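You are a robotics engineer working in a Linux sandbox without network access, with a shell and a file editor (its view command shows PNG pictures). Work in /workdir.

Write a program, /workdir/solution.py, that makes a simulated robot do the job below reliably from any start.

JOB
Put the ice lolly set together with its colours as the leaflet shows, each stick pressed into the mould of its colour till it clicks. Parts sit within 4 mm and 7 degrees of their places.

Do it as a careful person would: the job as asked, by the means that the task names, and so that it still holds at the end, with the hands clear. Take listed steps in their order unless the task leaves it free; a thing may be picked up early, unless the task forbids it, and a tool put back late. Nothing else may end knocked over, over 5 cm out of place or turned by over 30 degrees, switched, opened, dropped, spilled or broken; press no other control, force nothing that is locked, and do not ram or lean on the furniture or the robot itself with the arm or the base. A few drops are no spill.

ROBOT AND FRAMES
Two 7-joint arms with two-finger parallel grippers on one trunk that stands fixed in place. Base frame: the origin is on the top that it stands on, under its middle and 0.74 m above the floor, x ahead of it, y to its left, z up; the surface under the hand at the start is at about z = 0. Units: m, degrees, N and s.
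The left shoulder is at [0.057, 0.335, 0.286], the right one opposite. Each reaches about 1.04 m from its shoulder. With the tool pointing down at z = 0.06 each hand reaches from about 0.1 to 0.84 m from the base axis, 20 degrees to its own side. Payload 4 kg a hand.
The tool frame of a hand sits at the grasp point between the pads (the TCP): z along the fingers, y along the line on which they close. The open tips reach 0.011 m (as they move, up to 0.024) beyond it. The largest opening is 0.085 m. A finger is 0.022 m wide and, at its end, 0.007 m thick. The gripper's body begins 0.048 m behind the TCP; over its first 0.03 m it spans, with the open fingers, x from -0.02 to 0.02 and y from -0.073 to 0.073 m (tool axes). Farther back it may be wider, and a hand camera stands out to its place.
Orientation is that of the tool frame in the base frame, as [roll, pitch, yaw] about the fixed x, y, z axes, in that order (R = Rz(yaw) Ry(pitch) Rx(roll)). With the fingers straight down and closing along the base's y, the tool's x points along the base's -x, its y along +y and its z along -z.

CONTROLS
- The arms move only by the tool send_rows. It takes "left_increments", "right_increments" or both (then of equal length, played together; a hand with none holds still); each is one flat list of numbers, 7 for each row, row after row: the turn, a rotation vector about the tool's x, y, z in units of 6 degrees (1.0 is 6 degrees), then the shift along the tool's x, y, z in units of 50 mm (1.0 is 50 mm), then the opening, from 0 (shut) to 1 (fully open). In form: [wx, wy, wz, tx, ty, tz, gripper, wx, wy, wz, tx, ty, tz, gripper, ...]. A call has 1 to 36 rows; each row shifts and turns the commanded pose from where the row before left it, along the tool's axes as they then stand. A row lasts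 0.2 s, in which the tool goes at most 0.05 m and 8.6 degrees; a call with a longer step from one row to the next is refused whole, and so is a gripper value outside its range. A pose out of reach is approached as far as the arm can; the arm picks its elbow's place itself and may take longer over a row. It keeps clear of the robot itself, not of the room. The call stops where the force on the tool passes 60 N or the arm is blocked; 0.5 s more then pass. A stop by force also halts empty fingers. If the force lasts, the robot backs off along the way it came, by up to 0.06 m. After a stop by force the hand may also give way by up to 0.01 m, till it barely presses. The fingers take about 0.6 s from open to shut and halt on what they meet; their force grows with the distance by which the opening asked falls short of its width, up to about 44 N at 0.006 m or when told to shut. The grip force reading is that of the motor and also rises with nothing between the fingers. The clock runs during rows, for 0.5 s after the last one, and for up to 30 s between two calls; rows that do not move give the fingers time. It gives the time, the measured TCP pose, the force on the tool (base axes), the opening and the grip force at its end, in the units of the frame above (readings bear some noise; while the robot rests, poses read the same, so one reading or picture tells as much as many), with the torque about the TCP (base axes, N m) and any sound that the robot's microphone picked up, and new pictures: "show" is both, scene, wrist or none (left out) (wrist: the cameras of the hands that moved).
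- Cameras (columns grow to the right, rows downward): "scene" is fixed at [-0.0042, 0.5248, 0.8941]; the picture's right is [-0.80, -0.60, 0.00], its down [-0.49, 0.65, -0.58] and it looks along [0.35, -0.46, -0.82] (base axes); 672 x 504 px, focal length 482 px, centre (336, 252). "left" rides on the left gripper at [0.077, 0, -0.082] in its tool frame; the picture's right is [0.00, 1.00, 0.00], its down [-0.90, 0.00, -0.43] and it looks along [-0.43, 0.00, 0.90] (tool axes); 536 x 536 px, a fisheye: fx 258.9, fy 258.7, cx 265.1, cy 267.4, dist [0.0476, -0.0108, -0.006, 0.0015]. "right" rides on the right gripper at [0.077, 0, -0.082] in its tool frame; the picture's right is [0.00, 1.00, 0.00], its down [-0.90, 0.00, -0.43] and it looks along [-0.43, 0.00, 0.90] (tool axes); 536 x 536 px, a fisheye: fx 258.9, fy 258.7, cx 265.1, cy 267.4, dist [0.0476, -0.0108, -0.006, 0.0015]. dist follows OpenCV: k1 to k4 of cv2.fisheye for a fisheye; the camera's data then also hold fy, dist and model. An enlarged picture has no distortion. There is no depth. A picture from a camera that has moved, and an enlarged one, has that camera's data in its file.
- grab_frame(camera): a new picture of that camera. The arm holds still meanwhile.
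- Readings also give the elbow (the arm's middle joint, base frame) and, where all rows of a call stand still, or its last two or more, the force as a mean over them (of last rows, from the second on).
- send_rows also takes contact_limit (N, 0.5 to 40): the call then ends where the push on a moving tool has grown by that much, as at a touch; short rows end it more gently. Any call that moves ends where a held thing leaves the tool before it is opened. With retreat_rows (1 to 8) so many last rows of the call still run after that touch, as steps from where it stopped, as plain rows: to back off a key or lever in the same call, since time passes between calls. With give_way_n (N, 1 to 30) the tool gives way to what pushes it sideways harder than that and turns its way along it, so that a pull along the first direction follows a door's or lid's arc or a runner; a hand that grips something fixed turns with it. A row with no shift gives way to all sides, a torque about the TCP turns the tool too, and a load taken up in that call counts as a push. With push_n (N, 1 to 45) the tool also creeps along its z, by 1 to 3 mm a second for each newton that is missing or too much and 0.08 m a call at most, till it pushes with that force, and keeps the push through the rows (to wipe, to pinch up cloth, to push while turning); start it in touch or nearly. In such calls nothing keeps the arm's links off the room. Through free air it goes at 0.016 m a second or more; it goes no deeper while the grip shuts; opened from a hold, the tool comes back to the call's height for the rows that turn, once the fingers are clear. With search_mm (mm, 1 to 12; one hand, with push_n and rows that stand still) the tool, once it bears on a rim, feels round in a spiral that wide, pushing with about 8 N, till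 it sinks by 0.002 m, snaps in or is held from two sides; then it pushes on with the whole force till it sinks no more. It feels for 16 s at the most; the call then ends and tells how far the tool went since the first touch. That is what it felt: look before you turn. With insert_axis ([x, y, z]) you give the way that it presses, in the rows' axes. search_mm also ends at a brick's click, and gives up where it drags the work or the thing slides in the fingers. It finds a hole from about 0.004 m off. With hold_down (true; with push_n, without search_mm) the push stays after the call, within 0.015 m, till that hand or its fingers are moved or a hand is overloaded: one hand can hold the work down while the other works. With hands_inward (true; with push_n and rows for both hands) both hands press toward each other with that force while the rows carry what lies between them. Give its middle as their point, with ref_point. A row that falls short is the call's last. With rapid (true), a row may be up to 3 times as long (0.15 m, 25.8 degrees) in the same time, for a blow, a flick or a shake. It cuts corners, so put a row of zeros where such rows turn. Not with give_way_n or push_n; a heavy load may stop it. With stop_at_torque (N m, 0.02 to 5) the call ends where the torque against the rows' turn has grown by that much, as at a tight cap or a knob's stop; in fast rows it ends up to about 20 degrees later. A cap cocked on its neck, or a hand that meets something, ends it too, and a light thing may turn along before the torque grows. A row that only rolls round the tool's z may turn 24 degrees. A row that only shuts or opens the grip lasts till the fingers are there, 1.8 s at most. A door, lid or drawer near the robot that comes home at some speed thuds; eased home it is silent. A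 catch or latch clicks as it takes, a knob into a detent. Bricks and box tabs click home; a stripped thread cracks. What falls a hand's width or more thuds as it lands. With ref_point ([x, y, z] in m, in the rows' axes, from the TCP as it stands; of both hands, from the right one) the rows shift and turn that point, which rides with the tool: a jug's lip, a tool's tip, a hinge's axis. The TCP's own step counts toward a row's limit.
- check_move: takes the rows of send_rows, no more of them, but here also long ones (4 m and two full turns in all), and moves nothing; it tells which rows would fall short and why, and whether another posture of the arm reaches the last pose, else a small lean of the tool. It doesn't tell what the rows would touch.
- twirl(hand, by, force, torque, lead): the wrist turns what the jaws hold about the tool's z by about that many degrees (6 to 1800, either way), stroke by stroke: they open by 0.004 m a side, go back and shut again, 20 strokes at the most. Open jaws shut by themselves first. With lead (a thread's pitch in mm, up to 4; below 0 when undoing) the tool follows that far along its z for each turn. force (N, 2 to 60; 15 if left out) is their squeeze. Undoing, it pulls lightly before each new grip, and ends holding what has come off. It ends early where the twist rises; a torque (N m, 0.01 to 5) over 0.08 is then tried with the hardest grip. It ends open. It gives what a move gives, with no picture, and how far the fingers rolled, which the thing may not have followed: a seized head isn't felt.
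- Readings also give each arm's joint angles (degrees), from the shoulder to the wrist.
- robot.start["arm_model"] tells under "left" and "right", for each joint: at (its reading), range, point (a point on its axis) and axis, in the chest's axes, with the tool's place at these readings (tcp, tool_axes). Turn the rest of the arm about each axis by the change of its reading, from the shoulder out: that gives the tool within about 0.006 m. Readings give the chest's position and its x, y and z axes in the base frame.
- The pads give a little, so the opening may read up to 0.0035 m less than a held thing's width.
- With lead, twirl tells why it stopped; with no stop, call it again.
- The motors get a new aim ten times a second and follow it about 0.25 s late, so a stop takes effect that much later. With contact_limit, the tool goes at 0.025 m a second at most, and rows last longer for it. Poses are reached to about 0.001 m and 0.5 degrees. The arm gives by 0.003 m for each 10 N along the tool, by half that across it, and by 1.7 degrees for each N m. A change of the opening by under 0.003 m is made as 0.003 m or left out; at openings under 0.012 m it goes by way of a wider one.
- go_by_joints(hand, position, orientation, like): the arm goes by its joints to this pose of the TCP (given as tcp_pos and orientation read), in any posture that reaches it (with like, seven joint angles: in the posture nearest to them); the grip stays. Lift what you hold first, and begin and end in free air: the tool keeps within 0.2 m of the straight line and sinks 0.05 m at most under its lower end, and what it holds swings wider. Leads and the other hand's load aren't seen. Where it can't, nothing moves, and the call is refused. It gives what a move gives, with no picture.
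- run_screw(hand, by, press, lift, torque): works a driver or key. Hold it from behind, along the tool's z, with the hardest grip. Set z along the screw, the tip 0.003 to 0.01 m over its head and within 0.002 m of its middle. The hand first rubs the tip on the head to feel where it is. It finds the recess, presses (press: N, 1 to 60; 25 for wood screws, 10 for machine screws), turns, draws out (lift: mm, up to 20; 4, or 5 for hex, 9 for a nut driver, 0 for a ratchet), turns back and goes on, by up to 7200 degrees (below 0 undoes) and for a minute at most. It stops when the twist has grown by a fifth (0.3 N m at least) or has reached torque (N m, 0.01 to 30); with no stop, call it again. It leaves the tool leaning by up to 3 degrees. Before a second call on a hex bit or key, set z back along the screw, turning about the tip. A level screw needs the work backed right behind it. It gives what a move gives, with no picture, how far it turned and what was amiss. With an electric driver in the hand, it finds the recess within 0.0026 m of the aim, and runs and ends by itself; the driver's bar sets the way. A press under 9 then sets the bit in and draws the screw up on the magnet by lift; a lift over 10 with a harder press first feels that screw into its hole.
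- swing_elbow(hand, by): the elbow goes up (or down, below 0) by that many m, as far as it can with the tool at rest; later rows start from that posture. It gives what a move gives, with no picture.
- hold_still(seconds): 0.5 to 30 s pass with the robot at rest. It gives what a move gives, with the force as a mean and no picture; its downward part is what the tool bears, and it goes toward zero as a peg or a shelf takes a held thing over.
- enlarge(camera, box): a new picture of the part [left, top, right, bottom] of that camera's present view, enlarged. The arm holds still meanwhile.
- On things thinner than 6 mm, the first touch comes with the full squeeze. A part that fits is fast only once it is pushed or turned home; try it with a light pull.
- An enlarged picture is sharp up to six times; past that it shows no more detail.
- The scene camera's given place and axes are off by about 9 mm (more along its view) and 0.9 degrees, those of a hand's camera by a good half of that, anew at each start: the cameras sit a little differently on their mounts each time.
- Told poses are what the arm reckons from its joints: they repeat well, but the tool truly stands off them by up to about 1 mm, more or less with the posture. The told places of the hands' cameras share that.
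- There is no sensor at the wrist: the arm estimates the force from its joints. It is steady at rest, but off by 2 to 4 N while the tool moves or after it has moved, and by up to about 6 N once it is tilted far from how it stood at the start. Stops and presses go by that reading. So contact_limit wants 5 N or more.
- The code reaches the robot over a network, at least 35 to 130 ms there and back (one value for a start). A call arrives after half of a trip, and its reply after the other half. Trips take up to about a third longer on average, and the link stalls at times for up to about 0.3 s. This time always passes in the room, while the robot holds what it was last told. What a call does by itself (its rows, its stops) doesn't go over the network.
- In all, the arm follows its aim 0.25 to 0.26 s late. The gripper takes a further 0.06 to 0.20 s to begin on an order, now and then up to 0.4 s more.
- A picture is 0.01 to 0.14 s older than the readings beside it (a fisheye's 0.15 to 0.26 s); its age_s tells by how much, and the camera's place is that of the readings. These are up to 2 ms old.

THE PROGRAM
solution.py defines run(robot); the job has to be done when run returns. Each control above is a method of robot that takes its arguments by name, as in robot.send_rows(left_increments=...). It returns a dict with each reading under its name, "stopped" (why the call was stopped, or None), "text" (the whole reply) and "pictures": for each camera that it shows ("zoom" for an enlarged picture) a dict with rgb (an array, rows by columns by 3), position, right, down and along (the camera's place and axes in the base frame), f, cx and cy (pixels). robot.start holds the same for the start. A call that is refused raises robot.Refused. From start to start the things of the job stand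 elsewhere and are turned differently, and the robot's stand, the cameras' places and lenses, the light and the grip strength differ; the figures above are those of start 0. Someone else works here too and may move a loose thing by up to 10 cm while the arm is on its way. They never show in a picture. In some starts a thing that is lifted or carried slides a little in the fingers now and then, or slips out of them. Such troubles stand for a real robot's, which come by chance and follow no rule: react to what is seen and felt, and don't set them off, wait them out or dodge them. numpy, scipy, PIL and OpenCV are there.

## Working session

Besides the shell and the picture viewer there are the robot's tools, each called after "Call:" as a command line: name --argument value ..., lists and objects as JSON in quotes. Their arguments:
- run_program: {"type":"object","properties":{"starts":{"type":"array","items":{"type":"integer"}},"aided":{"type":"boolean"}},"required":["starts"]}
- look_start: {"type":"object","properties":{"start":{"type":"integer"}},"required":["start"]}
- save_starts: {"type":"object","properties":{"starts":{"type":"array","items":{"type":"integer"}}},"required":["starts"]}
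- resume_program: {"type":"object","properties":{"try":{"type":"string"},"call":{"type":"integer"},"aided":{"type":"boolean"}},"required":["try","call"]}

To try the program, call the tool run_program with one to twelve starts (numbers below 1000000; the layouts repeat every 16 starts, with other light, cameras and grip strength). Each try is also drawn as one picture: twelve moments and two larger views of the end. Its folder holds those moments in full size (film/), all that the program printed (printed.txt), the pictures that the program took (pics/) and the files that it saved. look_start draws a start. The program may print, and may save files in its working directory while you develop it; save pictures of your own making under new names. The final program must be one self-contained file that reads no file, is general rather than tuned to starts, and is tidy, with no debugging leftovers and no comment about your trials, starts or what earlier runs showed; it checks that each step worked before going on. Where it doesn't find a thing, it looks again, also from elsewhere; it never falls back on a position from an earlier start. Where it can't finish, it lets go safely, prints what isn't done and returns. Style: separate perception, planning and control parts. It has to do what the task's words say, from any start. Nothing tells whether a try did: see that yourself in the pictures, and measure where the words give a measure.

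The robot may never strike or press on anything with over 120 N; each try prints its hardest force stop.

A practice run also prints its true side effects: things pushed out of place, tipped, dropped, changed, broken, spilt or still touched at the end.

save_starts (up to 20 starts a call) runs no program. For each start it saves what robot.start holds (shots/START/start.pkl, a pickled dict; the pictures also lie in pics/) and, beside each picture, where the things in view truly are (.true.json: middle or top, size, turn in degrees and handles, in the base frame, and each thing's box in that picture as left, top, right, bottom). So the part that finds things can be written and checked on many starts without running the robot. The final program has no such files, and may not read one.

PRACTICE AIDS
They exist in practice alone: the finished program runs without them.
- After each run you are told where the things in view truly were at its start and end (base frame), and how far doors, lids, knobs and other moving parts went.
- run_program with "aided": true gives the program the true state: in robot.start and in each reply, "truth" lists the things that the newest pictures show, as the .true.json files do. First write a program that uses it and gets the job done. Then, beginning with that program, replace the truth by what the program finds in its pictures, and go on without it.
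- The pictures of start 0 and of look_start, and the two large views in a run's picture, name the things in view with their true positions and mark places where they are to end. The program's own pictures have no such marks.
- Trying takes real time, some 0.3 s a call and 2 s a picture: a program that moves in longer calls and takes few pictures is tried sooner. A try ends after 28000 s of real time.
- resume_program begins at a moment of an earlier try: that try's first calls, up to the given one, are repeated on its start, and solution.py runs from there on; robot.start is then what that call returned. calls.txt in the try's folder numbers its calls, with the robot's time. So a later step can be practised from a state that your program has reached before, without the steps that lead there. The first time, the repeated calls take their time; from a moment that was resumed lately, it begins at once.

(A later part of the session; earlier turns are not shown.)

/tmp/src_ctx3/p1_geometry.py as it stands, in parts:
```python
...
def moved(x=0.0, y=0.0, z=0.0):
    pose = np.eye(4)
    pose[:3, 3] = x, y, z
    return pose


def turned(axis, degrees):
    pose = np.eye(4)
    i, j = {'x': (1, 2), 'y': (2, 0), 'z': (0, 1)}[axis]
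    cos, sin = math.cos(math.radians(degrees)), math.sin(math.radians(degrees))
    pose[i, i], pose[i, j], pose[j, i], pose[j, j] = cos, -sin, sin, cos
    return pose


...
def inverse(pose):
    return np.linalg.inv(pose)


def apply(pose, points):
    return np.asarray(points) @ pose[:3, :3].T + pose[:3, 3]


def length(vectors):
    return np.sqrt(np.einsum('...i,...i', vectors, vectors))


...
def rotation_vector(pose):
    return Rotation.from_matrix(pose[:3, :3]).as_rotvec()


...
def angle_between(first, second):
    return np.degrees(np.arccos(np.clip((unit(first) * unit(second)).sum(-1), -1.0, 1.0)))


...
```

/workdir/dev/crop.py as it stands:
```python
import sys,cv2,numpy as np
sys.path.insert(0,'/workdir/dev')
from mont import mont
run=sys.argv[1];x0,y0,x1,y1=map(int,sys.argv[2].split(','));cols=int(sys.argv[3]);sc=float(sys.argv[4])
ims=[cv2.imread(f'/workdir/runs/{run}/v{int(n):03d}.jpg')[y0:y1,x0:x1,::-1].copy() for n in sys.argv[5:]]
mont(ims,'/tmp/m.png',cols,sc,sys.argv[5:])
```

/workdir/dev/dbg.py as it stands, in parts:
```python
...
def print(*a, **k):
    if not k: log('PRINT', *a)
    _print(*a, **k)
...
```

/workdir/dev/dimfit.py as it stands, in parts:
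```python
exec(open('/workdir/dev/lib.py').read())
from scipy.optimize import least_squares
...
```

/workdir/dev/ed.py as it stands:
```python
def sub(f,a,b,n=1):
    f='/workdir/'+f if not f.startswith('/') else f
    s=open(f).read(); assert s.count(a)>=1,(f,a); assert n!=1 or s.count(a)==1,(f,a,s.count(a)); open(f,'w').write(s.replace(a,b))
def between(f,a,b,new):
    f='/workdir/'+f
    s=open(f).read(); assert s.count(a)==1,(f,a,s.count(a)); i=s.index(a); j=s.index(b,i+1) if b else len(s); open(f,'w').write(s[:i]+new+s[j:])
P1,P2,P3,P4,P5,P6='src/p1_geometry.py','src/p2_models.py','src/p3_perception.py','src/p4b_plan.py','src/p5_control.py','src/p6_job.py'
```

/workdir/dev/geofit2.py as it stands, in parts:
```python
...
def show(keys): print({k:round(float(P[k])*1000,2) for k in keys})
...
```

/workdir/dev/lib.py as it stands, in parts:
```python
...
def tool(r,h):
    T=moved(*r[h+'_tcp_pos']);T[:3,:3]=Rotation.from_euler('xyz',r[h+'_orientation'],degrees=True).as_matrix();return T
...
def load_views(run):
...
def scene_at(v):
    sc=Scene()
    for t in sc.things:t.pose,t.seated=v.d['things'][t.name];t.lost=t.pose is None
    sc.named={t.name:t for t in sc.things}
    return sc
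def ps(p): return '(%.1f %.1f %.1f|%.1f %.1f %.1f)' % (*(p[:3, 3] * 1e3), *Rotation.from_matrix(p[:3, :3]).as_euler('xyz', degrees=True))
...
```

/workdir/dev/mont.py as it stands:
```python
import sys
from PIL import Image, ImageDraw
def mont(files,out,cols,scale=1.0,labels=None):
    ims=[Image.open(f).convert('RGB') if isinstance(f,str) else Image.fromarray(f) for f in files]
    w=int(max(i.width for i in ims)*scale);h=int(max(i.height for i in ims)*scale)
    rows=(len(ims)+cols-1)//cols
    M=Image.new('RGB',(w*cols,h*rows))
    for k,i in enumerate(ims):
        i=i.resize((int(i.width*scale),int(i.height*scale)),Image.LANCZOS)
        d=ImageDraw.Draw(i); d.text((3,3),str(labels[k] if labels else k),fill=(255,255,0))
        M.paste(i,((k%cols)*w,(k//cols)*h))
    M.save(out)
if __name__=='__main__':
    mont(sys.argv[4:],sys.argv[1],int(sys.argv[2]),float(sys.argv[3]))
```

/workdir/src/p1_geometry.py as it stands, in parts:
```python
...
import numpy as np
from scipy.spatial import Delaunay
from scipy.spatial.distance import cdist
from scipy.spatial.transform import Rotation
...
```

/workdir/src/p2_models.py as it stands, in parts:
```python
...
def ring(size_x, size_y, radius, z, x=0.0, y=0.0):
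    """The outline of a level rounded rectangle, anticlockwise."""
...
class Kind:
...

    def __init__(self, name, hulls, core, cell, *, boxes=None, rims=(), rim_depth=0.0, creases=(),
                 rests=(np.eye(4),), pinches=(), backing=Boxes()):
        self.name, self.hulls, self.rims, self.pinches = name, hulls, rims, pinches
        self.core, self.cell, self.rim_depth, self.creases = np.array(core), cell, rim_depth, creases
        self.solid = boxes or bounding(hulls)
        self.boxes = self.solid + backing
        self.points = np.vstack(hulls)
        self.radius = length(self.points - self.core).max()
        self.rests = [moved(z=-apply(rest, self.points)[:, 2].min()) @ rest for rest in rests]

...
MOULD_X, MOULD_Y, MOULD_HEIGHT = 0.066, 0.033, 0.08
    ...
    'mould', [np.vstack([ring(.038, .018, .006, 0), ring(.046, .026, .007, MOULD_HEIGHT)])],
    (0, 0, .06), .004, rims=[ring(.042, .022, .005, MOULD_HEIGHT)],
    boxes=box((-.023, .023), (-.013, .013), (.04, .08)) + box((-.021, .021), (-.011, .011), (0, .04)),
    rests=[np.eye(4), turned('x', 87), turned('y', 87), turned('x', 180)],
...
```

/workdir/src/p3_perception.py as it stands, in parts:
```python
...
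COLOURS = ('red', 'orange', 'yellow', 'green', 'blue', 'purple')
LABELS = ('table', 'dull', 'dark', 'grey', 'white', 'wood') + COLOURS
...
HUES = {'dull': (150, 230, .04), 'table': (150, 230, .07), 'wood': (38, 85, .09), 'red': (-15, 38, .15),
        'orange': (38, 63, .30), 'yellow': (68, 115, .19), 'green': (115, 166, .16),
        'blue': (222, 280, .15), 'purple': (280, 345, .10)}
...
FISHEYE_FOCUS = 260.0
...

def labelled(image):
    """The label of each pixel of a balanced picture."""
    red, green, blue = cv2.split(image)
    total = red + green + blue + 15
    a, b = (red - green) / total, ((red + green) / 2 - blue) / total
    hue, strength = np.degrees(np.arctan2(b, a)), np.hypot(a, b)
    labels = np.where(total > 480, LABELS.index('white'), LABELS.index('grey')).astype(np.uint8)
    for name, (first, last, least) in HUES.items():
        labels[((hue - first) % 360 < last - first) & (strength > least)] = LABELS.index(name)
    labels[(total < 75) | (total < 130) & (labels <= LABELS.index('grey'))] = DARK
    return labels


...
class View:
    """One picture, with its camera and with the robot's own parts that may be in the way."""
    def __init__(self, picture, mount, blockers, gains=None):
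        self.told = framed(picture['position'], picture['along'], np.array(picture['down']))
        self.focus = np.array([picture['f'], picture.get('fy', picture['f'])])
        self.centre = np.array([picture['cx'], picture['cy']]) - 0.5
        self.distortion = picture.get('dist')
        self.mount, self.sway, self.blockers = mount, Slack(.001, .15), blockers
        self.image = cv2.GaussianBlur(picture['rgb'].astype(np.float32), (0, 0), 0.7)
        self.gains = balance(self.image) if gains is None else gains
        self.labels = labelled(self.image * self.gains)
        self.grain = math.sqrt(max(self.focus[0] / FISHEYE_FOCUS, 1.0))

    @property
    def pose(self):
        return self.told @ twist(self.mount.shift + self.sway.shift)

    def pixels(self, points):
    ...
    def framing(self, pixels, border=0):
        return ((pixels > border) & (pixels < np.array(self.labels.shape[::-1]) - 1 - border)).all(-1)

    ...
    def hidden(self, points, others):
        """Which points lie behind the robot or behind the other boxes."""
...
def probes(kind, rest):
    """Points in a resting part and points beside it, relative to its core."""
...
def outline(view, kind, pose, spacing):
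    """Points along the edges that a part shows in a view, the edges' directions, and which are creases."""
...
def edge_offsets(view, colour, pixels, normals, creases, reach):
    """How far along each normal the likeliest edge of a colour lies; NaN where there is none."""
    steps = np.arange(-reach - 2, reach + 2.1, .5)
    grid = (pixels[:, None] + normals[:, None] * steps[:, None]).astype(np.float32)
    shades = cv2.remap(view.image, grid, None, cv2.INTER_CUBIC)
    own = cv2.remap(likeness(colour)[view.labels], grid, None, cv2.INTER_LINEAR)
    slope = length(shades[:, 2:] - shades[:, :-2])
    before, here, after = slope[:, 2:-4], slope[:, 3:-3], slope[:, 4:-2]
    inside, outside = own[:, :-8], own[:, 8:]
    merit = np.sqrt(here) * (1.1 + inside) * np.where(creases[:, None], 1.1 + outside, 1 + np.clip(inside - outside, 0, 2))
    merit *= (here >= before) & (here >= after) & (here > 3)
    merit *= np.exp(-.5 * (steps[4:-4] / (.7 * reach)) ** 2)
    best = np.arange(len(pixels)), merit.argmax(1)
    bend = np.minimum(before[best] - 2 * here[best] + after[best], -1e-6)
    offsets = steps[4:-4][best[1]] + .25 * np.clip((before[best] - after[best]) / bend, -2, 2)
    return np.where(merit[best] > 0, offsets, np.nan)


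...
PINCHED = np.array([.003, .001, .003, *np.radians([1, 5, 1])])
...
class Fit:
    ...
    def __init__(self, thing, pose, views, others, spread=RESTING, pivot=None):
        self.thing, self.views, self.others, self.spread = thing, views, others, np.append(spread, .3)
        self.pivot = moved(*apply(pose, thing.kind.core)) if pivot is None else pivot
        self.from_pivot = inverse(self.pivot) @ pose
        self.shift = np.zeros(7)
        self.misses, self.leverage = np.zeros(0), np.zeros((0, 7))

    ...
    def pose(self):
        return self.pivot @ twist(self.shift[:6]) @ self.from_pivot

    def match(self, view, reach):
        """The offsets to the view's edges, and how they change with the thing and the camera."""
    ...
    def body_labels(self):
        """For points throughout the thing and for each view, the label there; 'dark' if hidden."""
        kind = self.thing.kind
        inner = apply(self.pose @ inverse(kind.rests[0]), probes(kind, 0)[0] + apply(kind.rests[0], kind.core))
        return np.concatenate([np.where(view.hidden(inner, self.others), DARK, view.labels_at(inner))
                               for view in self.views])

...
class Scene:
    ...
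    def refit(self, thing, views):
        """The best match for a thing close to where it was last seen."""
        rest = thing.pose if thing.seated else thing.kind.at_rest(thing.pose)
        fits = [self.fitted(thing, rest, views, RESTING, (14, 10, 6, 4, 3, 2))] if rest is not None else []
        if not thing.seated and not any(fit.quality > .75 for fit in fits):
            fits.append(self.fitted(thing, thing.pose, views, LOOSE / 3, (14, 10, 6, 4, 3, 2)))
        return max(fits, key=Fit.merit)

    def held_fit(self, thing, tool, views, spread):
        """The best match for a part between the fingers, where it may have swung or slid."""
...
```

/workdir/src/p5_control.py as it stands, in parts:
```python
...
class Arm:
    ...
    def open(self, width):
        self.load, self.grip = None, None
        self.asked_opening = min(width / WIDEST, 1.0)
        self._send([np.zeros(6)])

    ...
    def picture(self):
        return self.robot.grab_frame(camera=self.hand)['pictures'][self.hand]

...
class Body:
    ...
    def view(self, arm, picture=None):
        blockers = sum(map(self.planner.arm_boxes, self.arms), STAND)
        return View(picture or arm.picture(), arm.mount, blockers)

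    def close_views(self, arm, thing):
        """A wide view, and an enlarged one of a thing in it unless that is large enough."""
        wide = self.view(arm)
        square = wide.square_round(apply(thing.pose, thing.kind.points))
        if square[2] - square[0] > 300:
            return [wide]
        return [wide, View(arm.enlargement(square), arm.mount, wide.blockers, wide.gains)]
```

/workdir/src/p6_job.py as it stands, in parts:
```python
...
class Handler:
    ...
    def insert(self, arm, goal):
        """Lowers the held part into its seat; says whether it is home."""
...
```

```bash
cd /workdir; grep -v "best\|calib" runs/015_start10/log.txt | cut -c1-170 | awk '/PLAN.*rack/{f=1} f' | grep -v "refit \(base\|rack\)\|look_at" | sed 's/shift.*//; s/{.contact_limit.: 6.0}//' | awk '$1>200 && $1<760' | grep -v "refit\|seated" | head -120 | cut -c1-135 | awk '/PLAN.*blue/{s=1} /PLAN.*green/{s=0} !s' | head -90
```

```text
  207 PLAN #135 rack None 0.0s
  207 PLAN #135 rack ('0.9', 'left p0 lean0 pen0', None, 'left p0 lean0 pen0') 0.1s
  227    #146 send l  [ 196.2 -134.9   32. ] F [-0.1  1.  -1.2] w33.6 
  230 PLAN #148 rack ('0.3', None, None, 'left p0 lean0 pen0') 0.2s
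  234    held rack v45 q0.94 f0.96 n536 (318.6 -61.7 118.3|0.1 -0.2 179.6) 
  238    #153 send l {} [322.3 -60.5  67.6] F [0.3 1.1 1.9] w12.2 row 2 : the force on the tool passed its limit at 71 N (the readings 
  239    #155 send l {} [322.4 -60.6  67.7] F [-0.3  0.4  2. ] w12.2 row 2 : the force on the tool passed its limit at 75 N (the readin
  239 PRINT Trying again: the left arm does not get where it should.
  239 PLAN #155 rack ('0.2', None, None, 'left p0 lean0 pen0') 0.2s
  242    held rack v46 q0.95 f0.98 n484 (322.9 -60.0 120.5|0.0 15.5 -179.9) 
  246    #160 send l {} [329.6 -63.5  69.7] F [0.7 0.7 2.5] w12.2 row 2 : the force on the tool passed its limit at 82 N (the readings 
  248    #162 send l {} [330.  -63.1  69.7] F [-0.1  1.8 -0.2] w12.2 row 2 : the force on the tool passed its limit at 76 N (the readin
  248 PRINT Trying again: the left arm does not get where it should.
  248 PLAN #162 rack ('1.0', None, None, 'left p0 lean16 pen0') 0.1s
  250    DOUBT orange stick v47 q0.00 f0.35 n66 (398.0 -226.7 15.4|106.0 -0.0 -119.0) 
  250 PRINT Trying again: the orange stick is not where it was.
  250 LOCATE orange stick
  267 PLAN #172 rack ('1.1', None, None, 'left p0 lean16 pen0') 0.2s
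  279    DOUBT red mould v50 q0.17 f0.66 n105 (366.3 522.9 -0.4|0.0 0.0 68.6) 
  279 PRINT Trying again: the red mould is not where it was.
  279 LOCATE red mould
  296 PLAN #181 rack ('1.1', None, None, 'left p0 lean16 pen0') 0.1s
  307    DOUBT red mould v53 q0.18 f0.69 n104 (365.8 523.5 0.2|-0.0 0.0 69.3) 
  307 PRINT Trying again: the red mould is not where it was.
  307 LOCATE red mould
  324 PLAN #191 rack ('1.1', None, None, 'left p0 lean16 pen0') 0.1s
  335    DOUBT red mould v56 q0.13 f0.46 n107 (368.3 520.8 3.4|-0.7 -0.4 69.3) 
  335 PRINT Trying again: the red mould is not where it was.
  335 LOCATE red mould
  352 PLAN #201 rack ('1.1', None, None, 'left p0 lean16 pen0') 0.1s
  363    DOUBT red mould v59 q0.33 f0.63 n105 (367.0 523.5 0.0|-0.0 0.0 70.0) 
  363    held rack v59 q0.93 f0.98 n395 (341.0 399.6 111.2|0.2 14.6 -179.8) 
  368    #207 send l  [356.  401.1  37.3] F [ 0.3 -0.2 -2.4] w12.2 
  370 PLAN #209 rack None 0.0s
  370 PLAN #209 rack ('1.4', 'left p0 lean0 pen0', None, 'left p0 lean0 pen0') 0.1s
  381    #220 send l  [340.  400.6  32.4] F [ 1.1  3.  -0.9] w33.9 
  384 PLAN #222 rack ('0.4', None, None, 'left p0 lean0 pen0') 0.1s
  389    held rack v62 q0.90 f0.81 n544 (321.3 -60.0 118.4|0.2 -0.1 90.1) 
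  393    #228 send l  [318.4 -59.   45.3] F [-1.5  3.3  1.7] w12.2 row 4 : 
  396 PLAN #230 rack ('0.9', 'right p0 lean0 pen0', None, 'right p0 lean0 pen0') 0.0s
  414    #241 send r  [324.  -58.1  39.5] F [0.3 0.6 0.3] w33.6 
  417 PLAN #243 rack ('0.2', None, None, 'right p0 lean0 pen0') 0.0s
  423    held rack v67 q0.93 f0.93 n544 (232.7 179.7 170.5|-0.2 0.0 81.8) 
  427    held rack v68 q0.93 f0.93 n544 (229.6 178.7 75.1|-0.2 0.1 81.8) 
  430   insert (228.8 178.7 66.9|-0.2 0.1 81.8) goal (229.5 178.9 50.0|0.0 0.0 81.8)
  432    #258 send r  [228.3 179.3  84.1] F [ 1.4 -0.7  0.8] w12.2 row 6 : 
  432   inserted True [0.4 0.6 0.8]
  434 PLAN #261 orange mould ('2.3', 'left p1 lean0 pen0', None, 'left p1 lean0 pen0') 0.1s
  453    #275 send l  [476.9 541.3  81.5] F [ 0.1  0.9 -1.1] w67.5 
  457 PLAN #277 orange mould ('1.5', None, None, 'left p1 lean0 pen0') 0.1s
  463    held orange mould v75 q0.70 f0.67 n643 (260.2 175.4 128.2|2.1 -0.3 81.0) 
  467    held orange mould v77 q0.71 f0.68 n640 (263.6 172.1 69.5|-0.7 0.6 82.6) 
  470   insert (262.0 173.9 61.1|-0.1 -0.1 81.7) goal (261.7 173.2 5.0|0.0 0.0 82.0)
  474    #293 send l  [260.3 173.3  80.6] F [1.  0.9 1.4] w45.1 row 16 : 
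  474   inserted True [-0.4 -0.4 -3.3]
  477 PLAN #297 red mould ('2.4', 'left p0 lean0 pen0', None, 'left p0 lean0 pen0') 0.1s
  491    #311 send l  [366.5 525.5  83.5] F [ 1.  -0.1 -1.2] w48.0 
  494 PLAN #313 red mould ('2.1', None, None, 'left p0 lean0 pen0') 0.1s
  499    held red mould v85 q0.57 f0.62 n543 (271.4 236.9 123.3|0.4 0.1 79.9) 
  504    held red mould v87 q0.56 f0.66 n545 (271.5 237.8 69.7|0.5 -0.0 80.6) 
  509   insert (272.6 237.2 60.8|0.0 -0.1 81.5) goal (272.4 237.7 5.0|0.0 0.0 81.8)
  513    #328 send l  [271.1 237.9  88.6] F [1.  1.5 0. ] w25.6 row 15 : 
  513   inserted True [-1.1 -0.8 -2.2]
  515 PLAN #332 yellow mould ('1.3', 'right p0 lean0 pen0', None, 'right p0 lean0 pen0') 0.1s
  536    #346 send r  [360.1 243.3  84.7] F [2.1 1.7 0.9] w48.0 
  539 PLAN #348 yellow mould ('0.5', None, None, 'right p0 lean0 pen0') 0.1s
  544    held yellow mould v95 q0.72 f0.71 n486 (252.5 106.3 124.2|1.0 0.2 81.6) 
  547    held yellow mould v97 q0.73 f0.72 n488 (255.0 110.2 69.1|0.0 -0.3 82.1) 
  549   insert (254.7 108.7 60.9|-0.2 0.1 82.1) goal (254.4 109.0 5.0|0.0 0.0 82.1)
  553    #362 send r  [252.3 109.9  89.2] F [1.6 0.9 1.3] w25.6 row 15 : 
  553   inserted True [-0.9  0.9 -0.8]
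  595 PLAN #398 green mould ('4.4', 'left p1 lean14 pen0', None, 'left p1 lean15 pen0') 0.1s
  607    #412 send l  [524.8 463.   80.7] F [ 0.4 -0.2 -0.6] w68.5 
  610 PLAN #414 green mould ('3.3', None, None, 'left p1 lean15 pen0') 0.1s
  612    #415 go_b l {} [493.7 390.6 179.1] F [ 2.7 -4.  -0.4] w0.0 stopped : the held thing left the tool
  612 PRINT Trying again: the green mould slipped out of the left hand.
  612 LOCATE green mould
  617 PLAN #420 green mould ('4.8', 'left p1 lean3 pen0', 'right p0 lean60 pen0', 'right p0 lean0 pen0') 0.2s
  630    #434 send l  [591.5 442.9  24.8] F [0.6 1.1 1. ] w67.8 
  633 PLAN #436 green mould ('3.6', None, 'right p0 lean60 pen0', 'right p0 lean0 pen0') 0.1s
  645    held green mould v123 q0.66 f0.67 n931 (212.2 -198.0 85.8|60.6 -1.5 49.8) 
  647    held green mould v125 q0.60 f0.59 n1342 (211.8 -198.4 86.2|61.4 -2.3 51.1) 
  653    #449 send r  [ 268.6 -246.7  126.5] F [-0.7  0.1  1.1] w48.0 
  656 PLAN #452 green mould ('0.7', None, None, 'right p0 lean0 pen0') 0.1s
  672    held green mould v127 q0.73 f0.76 n465 (204.4 240.9 122.6|1.9 2.1 83.0) 
  676    held green mould v129 q0.67 f0.73 n469 (209.1 248.7 69.4|0.0 0.3 82.0) 
  680   insert (209.0 248.2 61.0|0.0 0.3 81.5) goal (209.1 248.6 5.0|0.0 0.0 81.7)
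  681    #471 send r  [208.9 252.3 138.2] F [0.3 0.4 1.4] w25.6 row 6 : 
  698    #472 send r {'push_n': 10, 'search_mm': 4} [208.5 252.  137.6] F [ 0.6 -0.1  8.7] w25.6 
  700    #473 send r  [208.8 251.6 137.9] F [ 0.7 -0.7  2.4] w25.6 row 3 : 
```

```bash
cd /workdir; python dev/crop.py 015_start10 0,0,1072,1072 3 0.5 45 47 50 128 129 87; cp /tmp/m.png /tmp/m1.png;  python dev/crop.py 015_start3 0,0,1072,1072 3 0.45 105 133 101
```

```text
(no output)
```

View /tmp/m1.png

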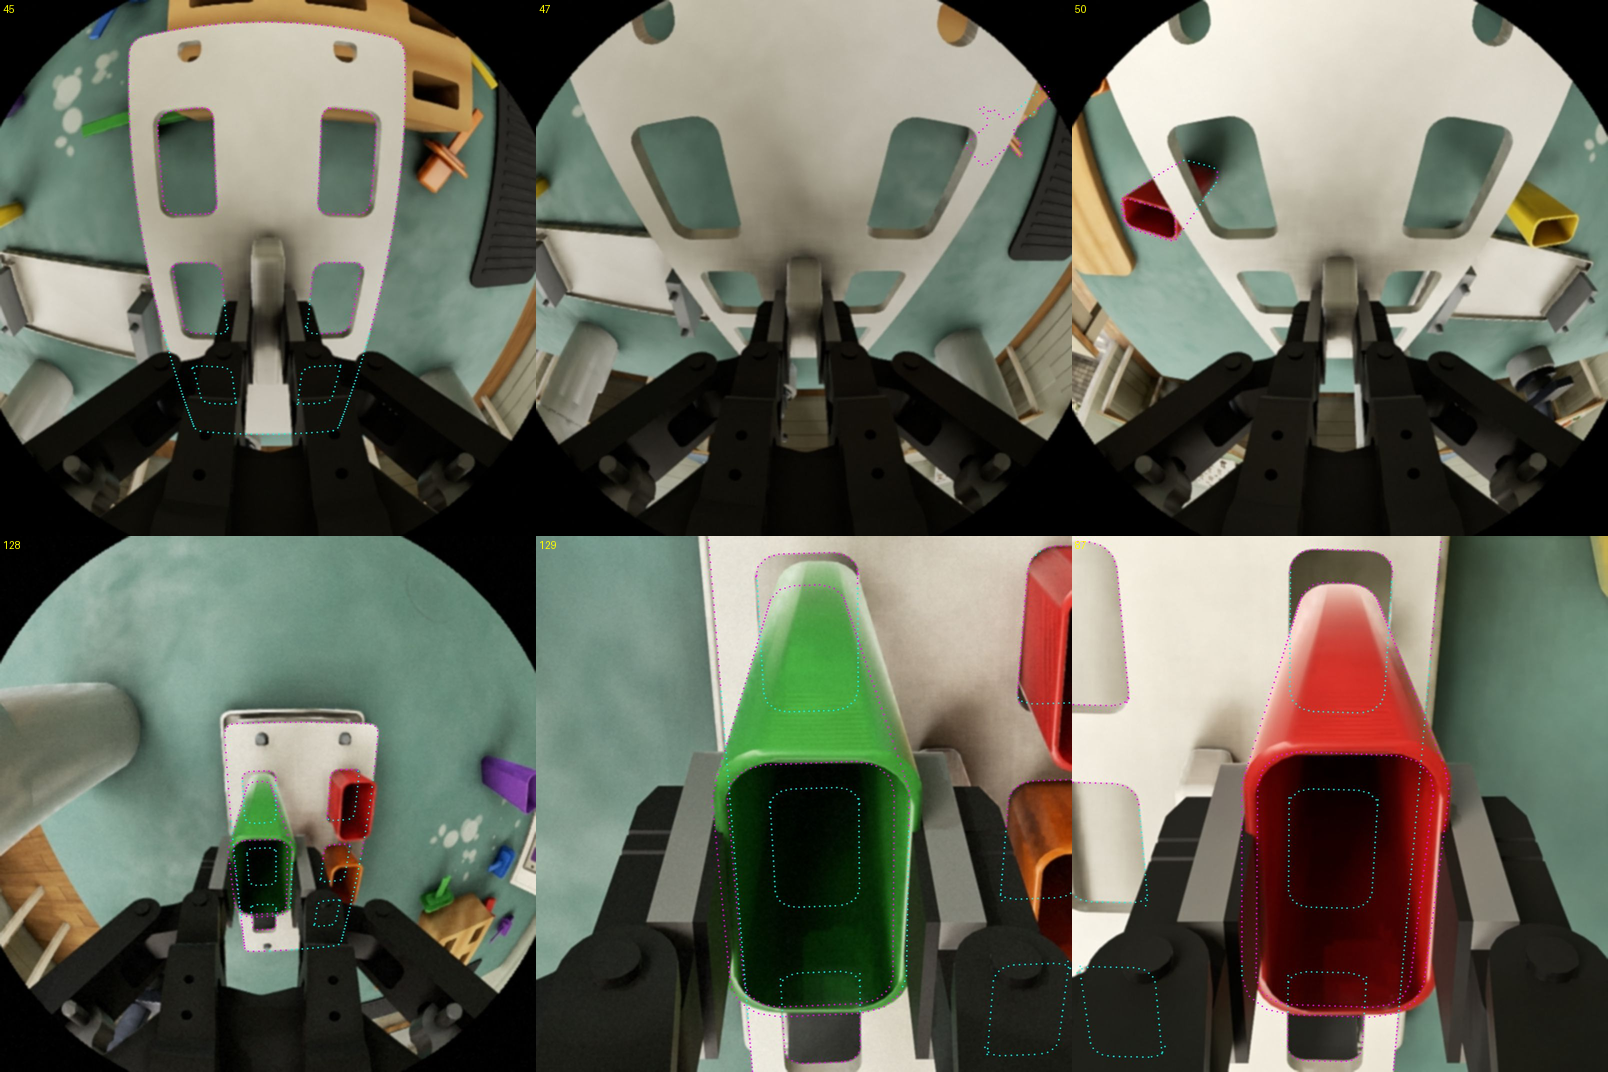

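View /tmp/m.png

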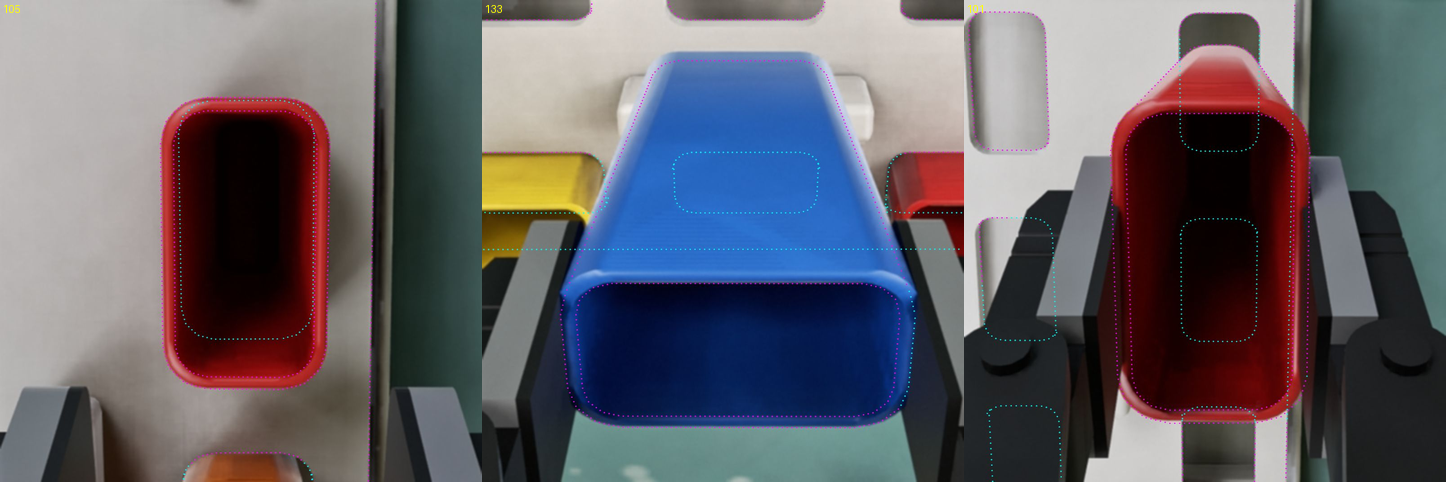

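```bash
cd /workdir; cat > /tmp/t21.py <<'E'
import sys;sys.path.insert(0,'/workdir/dev')
from lib import *
np.set_printoptions(precision=0,suppress=True,linewidth=250)
for run,n,x,y0,y1 in (('015_start3',133,285,48,84),('015_start3',135,275,34,70),('015_start10',129,275,18,54)):
    v=load_views(run)[n];im=v.image[y0:y1,x]
    sl=length(im[2:]-im[:-2])/2
    print(n,'grain %.1f'%v.grain);print(im[1:-1,0]);print(sl);print(' '.join(LABELS[l][:2] for l in v.labels[y0+1:y1-1,x]))
E
OMP_NUM_THREADS=1 python /tmp/t21.py
```

```text
133 grain 2.0
[210. 210. 209. 209. 210. 211. 208. 190. 154. 122. 109. 108. 107. 105. 104. 102. 101. 100.  98.  95.  92.  89.  88.  88.  88.  87.  87.  85.  84.  82.  79.  77.  76.  75.]
[ 1.  1.  0.  1.  3.  4. 12. 35. 45. 28.  8.  3.  2.  2.  2.  2.  2.  2.  3.  4.  4.  2.  1.  0.  1.  1.  2.  2.  2.  3.  3.  2.  1.  2.]
gr gr gr gr gr gr gr gr gr gr gr gr gr gr bl bl bl bl bl bl bl bl bl bl bl bl bl bl bl bl bl bl bl bl
135 grain 2.0
[161. 162. 161. 160. 157. 155. 156. 159. 159. 156. 153. 150. 147. 144. 142. 139. 136. 134. 132. 130. 128. 126. 123. 118. 114. 111. 107. 103. 100.  98.  96.  94.  93.  93.]
[ 1.  0.  2.  2.  4. 12. 19. 18.  9.  4.  4.  4.  4.  4.  4.  4.  3.  2.  3.  2.  2.  3.  6.  6.  5.  5.  6.  5.  3.  2.  2.  2.  1.  1.]
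gr gr gr gr gr gr gr gr gr gr gr gr gr gr gr gr gr gr gr gr gr gr gr gr gr bl bl bl bl bl bl bl bl bl
129 grain 1.7
[150. 152. 152. 151. 153. 160. 176. 183. 181. 176. 172. 169. 166. 163. 160. 158. 156. 153. 150. 146. 143. 140. 138. 136. 134. 133. 132. 129. 129. 128. 124. 118. 115. 113.]
[ 1.  1.  1.  3. 12. 27. 27. 10.  5.  7.  5.  4.  5.  5.  4.  3.  3.  4.  6.  6.  4.  3.  3.  3.  2.  2.  3.  2.  1.  4.  7.  7.  5.  2.]
gr gr gr gr gr gr gr du du du du du ta ta ta ta ta ta ta ta gr ta ta ta ta ta ta ta ta ta ta ta ta gr
```

```bash
cd /workdir; cat > /tmp/e2.py <<'E'
exec(open('/workdir/dev/ed.py').read())
sub(P1,"from scipy.spatial import Delaunay\n","from scipy.ndimage import minimum_filter1d\nfrom scipy.spatial import Delaunay\n")
sub(P3,'''def labelled(image):
    """The label of each pixel of a balanced picture."""
    red, green, blue = cv2.split(image)
    total = red + green + blue + 15
    a, b = (red - green) / total, ((red + green) / 2 - blue) / total
''','''def chroma(image):
    """The brightness of each pixel, how red it is against green, and how yellow against blue."""
    red, green, blue = cv2.split(image)
    total = red + green + blue + 15
    return total, (red - green) / total, ((red + green) / 2 - blue) / total


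def labelled(image):
    """The label of each pixel of a balanced picture."""
    total, a, b = chroma(image)
''')
sub(P3,'''    inside, outside = own[:, :-8], own[:, 8:]
''','''    inside, outside = own[:, :-8], own[:, 8:]
    if colour in COLOURS and view.grain > 1.2:
        # A glossy flank mirrors what is behind it and keeps only a tinge of its own colour.
        _, a, b = chroma(shades * view.gains)
        hue = math.radians(np.mean(HUES[colour][:2]))
        tinge = a * math.cos(hue) + b * math.sin(hue)
        pale = np.hypot(a, b)[:, :-8] < .2
        inside = np.where(pale, np.maximum(inside, np.minimum((tinge[:, :-8] - tinge[:, 8:]) / .04 - 1, .6)), inside)
''')
sub(P3,"(here >= after) & (here > 3)","(here >= after) & (here > 3 + 1.5 * minimum_filter1d(slope, 11)[:, 3:-3])")
sub(P3,"        self.grain = math.sqrt(max(self.focus[0] / FISHEYE_FOCUS, 1.0))\n","        self.grain = math.sqrt(max(self.focus[0] / FISHEYE_FOCUS, 1.0))\n        self.enlarged_for = None\n")
sub(P3,"        self.thing, self.views, self.others, self.spread = thing, views, others, np.append(spread, .3)\n","        self.thing, self.others, self.spread = thing, others, np.append(spread, .3)\n        self.views = [view for view in views if view.enlarged_for is not thing]\n")
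sub(P5,"        return [wide, View(","        wide.enlarged_for = thing\n        return [wide, View(")
sub('dev/lib.py',"v.d=d;","v.d=d;v.enlarged_for=None;")
sub(P3,"        inner = apply(self.pose @ inverse(kind.rests[0]), probes(kind, 0)[0] + apply(kind.rests[0], kind.core))\n","        inner = apply(self.pose, np.vstack([probes(kind, 0)[0] + kind.core, *kind.lips]))\n")
sub(P2,"creases=(),\n                 rests","creases=(),\n                 lips=(), rests")
sub(P2,"        self.solid = boxes or","        self.lips = lips\n        self.solid = boxes or")
sub(P2,"rims=[ring(.042, .022, .005, MOULD_HEIGHT)],\n","rims=[ring(.042, .022, .005, MOULD_HEIGHT)], lips=[ring(.044, .024, .006, MOULD_HEIGHT)],\n")
E
grep -n "rests=\[turned('x', 106)" -B3 src/p2_models.py | head; cp -r src /tmp/src_ctx5a; python /tmp/e2.py; git -C /workdir status 2>&1 | head -1
```

```text
110-    'stick', [np.vstack([slab(.026, .012, .0037, .004, .0335), ring(.022, .008, .002, .036)]),
111-              slab(.05, .03, .007, 0, .004), slab(.039, .019, .006, -.005, .001),
112-              slab(.011, .004, .001, -.056, 0)], (0, 0, .012), .004,
113:    rests=[turned('x', 106), turned('x', 77), turned('y', 110), turned('y', 71), np.eye(4),
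bash: line 161: git: command not found
```

```bash
cd /workdir; cat > /tmp/e3.py <<'E'
exec(open('/workdir/dev/ed.py').read())
sub(P3,"        inner = apply(self.pose, np.vstack([probes(kind, 0)[0] + kind.core, *kind.lips]))\n","        inner = apply(self.pose, np.vstack([probes(kind, 0)[0] @ kind.rests[0][:3, :3] + kind.core, *kind.lips]))\n")
E
python /tmp/e3.py
cat > /tmp/t22.py <<'E'
import sys;sys.path.insert(0,'/workdir/dev')
from lib import *
rng=np.random.default_rng(0)
for run in sys.argv[2:]:
    V=load_views(run);grip=None;last=None
    for v in V[13:220]:
        if v.d['load'] is None: grip=None if v.hand==last else grip;continue
        if sys.argv[1] not in v.d['load'] or v.grain<1.2: continue
        sc=scene_at(v);t=sc.named[v.d['load']];last=v.hand
        if grip is None: grip=inverse(v.tool)@t.pose
        w=V[v.no-1];w.enlarged_for=t;o=[]
        for k in range(4):
            t.pose=v.tool@(np.eye(4) if k==0 else moved(rng.normal()*.002,0,rng.normal()*.002)@turned('y',rng.normal()*5))@grip
            f=sc.held_fit(t,v.tool,[w,v],PINCHED)
            d=inverse(v.tool)@f.pose@inverse(grip)
            tip=apply(inverse(v.tool)@f.pose,[0,0,0])-apply(grip,[0,0,0])
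            o.append((tip*1e3,math.degrees(rotation_vector(d)[1]),f.quality,f.firmness))
        print(v.no,v.hand[0],t.name[:5],'tip',o[0][0],'sw %.1f q%.2f f%.2f'%o[0][1:],'| others x',np.array([x[0][0]-o[0][0][0] for x in o[1:]]))
E
OMP_NUM_THREADS=1 python /tmp/t22.py mould 015_start3 015_start10 | head -40
```

```text
81 l orang tip [-0.3  2.3  0.7] sw -0.2 q0.80 f0.73 | others x [ 0.  0. -0.]
83 l orang tip [0.3 2.6 0.6] sw -0.0 q0.81 f0.73 | others x [-0.1 -0.  -0.1]
91 l orang tip [-1.1  0.5 -0.4] sw -0.5 q0.79 f0.72 | others x [-0.1 -0.  -0. ]
93 l orang tip [-1.8  0.1 -1.3] sw -0.5 q0.78 f0.66 | others x [ 0.5  0.4 -0. ]
101 r red m tip [0.1 0.1 0.8] sw -0.1 q0.60 f0.57 | others x [-0.  -3.4 -4.6]
103 r red m tip [0.1 0.  0.8] sw -0.1 q0.59 f0.54 | others x [-8.9 -2.8  0. ]
113 r red m tip [-2.6  0.7  0.9] sw -1.1 q0.56 f0.58 | others x [ 1.   0.1 -0.2]
115 r red m tip [-1.7  1.2  1. ] sw -0.8 q0.60 f0.64 | others x [-1.4 -1.3 -0.8]
123 r yello tip [-0.3 -0.4 -0.4] sw 0.3 q0.65 f0.65 | others x [0.9 0.8 0.8]
125 r yello tip [ 0.3 -0.3 -0.8] sw 0.5 q0.61 f0.61 | others x [ 0.6 -0.3 -1. ]
133 l blue  tip [-0.5  1.7 -0.3] sw -0.3 q0.79 f0.65 | others x [0. 0. 0.]
135 l blue  tip [-0.6  1.4  0.5] sw -0.3 q0.76 f0.62 | others x [0.  0.1 0.1]
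137 l blue  tip [12.2  1.  -2.3] sw 9.5 q0.74 f0.64 | others x [-0.1  0.1 -0. ]
143 l blue  tip [ 9.7  2.1 -2.9] sw 6.3 q0.77 f0.68 | others x [2.1 0.1 2.1]
145 l blue  tip [11.7  2.2 -1.8] sw 9.2 q0.77 f0.67 | others x [-0.  0.  0.]
75 l orang tip [ 1.1  0.9 -5.1] sw -1.0 q0.69 f0.61 | others x [-0.2 -0.   0.1]
77 l orang tip [ 1.   0.9 -5. ] sw -1.1 q0.66 f0.53 | others x [-0. -0. -0.]
85 l red m tip [-1.  -0.9  0.8] sw -0.4 q0.51 f0.60 | others x [0.1 0.1 0. ]
87 l red m tip [-0.6 -0.   1.2] sw -0.2 q0.52 f0.57 | others x [-0.1  0.1 -0.1]
95 r yello tip [ 1.8  0.2 -0.6] sw 0.9 q0.72 f0.69 | others x [-1.2 -0.9 -1.3]
97 r yello tip [ 0.5 -0.   0. ] sw 0.4 q0.69 f0.71 | others x [-0.   1.1  0.1]
105 l blue  tip [-2.6  2.2  1.4] sw -0.7 q0.62 f0.56 | others x [0.5 0.3 0.4]
107 l blue  tip [-2.1  0.7  1.5] sw -0.5 q0.62 f0.57 | others x [-0.  3.  0.]
121 l green tip [-0.4 -0.8 -0.4] sw -0.7 q0.68 f0.60 | others x [-1.1 -1.2 -1. ]
127 r green tip [ -3.5   0.1 -11.4] sw -13.5 q0.09 f0.58 | others x [-0.8  6.6 -0.5]
129 r green tip [ -3.5  -0.5 -11.4] sw -13.5 q0.13 f0.65 | others x [ 4.5  1.3 -3.8]
131 r green tip [ -3.4  -0.7 -11.2] sw -13.5 q0.13 f0.58 | others x [-0.6  2.   7.1]
133 r green tip [ -3.8  -0.5 -12.2] sw -14.0 q0.18 f0.96 | others x [-2.2  0.4  1.6]
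135 r green tip [ -3.4  -0.5 -11.1] sw -13.4 q0.17 f0.80 | others x [ 3.6  1.5 -2.1]
137 r green tip [ -0.3  -0.3 -20. ] sw -21.9 q0.15 f0.84 | others x [-2.7 -3.3 -1.9]
139 r green tip [ -0.2   0.1 -19.8] sw -21.8 q0.16 f0.76 | others x [ 2.5 -2.  -1. ]
141 r green tip [-0.4  0.3 -4.1] sw -3.7 q0.09 f0.43 | others x [-0.7 -1.3 -1.1]
143 r green tip [ -0.3  -1.1 -18. ] sw -20.7 q0.11 f0.56 | others x [-1.9 -5.6 -5.5]
145 r green tip [  0.    0.1 -19. ] sw -17.7 q0.13 f0.60 | others x [-0.7 -1.8  3.8]
147 r green tip [ -0.2  -0.4 -19.8] sw -21.8 q0.16 f0.80 | others x [ 0.4  1.7 -0.2]
149 r green tip [ -0.3  -0.2 -20. ] sw -21.9 q0.21 f0.83 | others x [-2.4 -2.3 -3.6]
151 r green tip [ -4.   -0.5 -12.8] sw -14.4 q0.20 f0.86 | others x [1.9 2.3 1.8]
153 r green tip [ -0.3  -0.4 -20. ] sw -21.9 q0.18 f0.79 | others x [-3.7 -0.8 -4.5]
155 r green tip [ -0.2  -0.4 -19.7] sw -21.7 q0.21 f0.74 | others x [ 1.9 -4.7  0.3]
157 r green tip [ -0.1  -0.8 -19.5] sw -21.6 q0.17 f0.67 | others x [ 6.1 -1.6 -2.4]
```

```bash
cd /workdir; sed -i 's/if grip is None: grip=/if grip is None or v.hand!=prev: grip=/; s/sc=scene_at(v);t=sc.named\[v.d\[.load.\]\];last=v.hand/sc=scene_at(v);t=sc.named[v.d["load"]];prev=last;last=v.hand/' /tmp/t22.py
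cat > dev/show.py <<'E'
# show.py RUN what nums... : refit the held part (or a named thing) in these zoom views and draw with matched edges
import sys;sys.path.insert(0,'/workdir/dev')
from lib import *
V=load_views(sys.argv[1]);ims=[]
for n in map(int,sys.argv[3:]):
    v=V[n];sc=scene_at(v);t=sc.named[v.d['load'] if sys.argv[2]=='held' else sys.argv[2]];W=[v]
    if v.grain>1.2: V[n-1].enlarged_for=t;W=[V[n-1],v]
    f=sc.held_fit(t,v.tool,W,PINCHED) if sys.argv[2]=='held' else sc.refit(t,W)
    print(n,ps(t.pose),ps(f.pose),'q%.2f f%.2f'%(f.quality,f.firmness),f.shift*U7)
    im=cv2.resize(np.clip(v.image,0,255).astype(np.uint8),None,fx=1.5,fy=1.5,interpolation=cv2.INTER_CUBIC)
    p,w,c=outline(v,t.kind,f.pose,3*v.grain);ok=v.framing(v.pixels(p),6)&~v.hidden(p,f.others)&(angle_between(p-v.pose[:3,3],v.pose[:3,2])<60);m=f.match(v,2)[0]
    for q,x in zip(v.pixels(p[ok]),m): cv2.circle(im,tuple(int(z) for z in ((q+.5)*1.5-.5)*16),22,(255,0,255) if abs(x)<1.2 else (0,255,255),-1,cv2.LINE_AA,4)
    ims.append(im)
cv2.imwrite('/tmp/m.png',np.hstack(ims)[...,::-1])
E
OMP_NUM_THREADS=1 python dev/show.py 015_start10 held 75 129
```

```text
75 (261.9 174.5 124.9|0.2 -0.1 81.8) (262.8 173.5 129.9|1.2 -0.0 81.4) q0.69 f0.61 [ 2.5  0.8 -5.  -0.  -1.   0.5  0. ]
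129 (209.1 248.7 68.9|-0.1 0.0 81.7) (209.2 248.4 69.2|-0.1 0.4 82.2) q0.54 f0.54 [ 0.2  0.2 -0.3  0.  -0.3 -0.5 -0.2]
```

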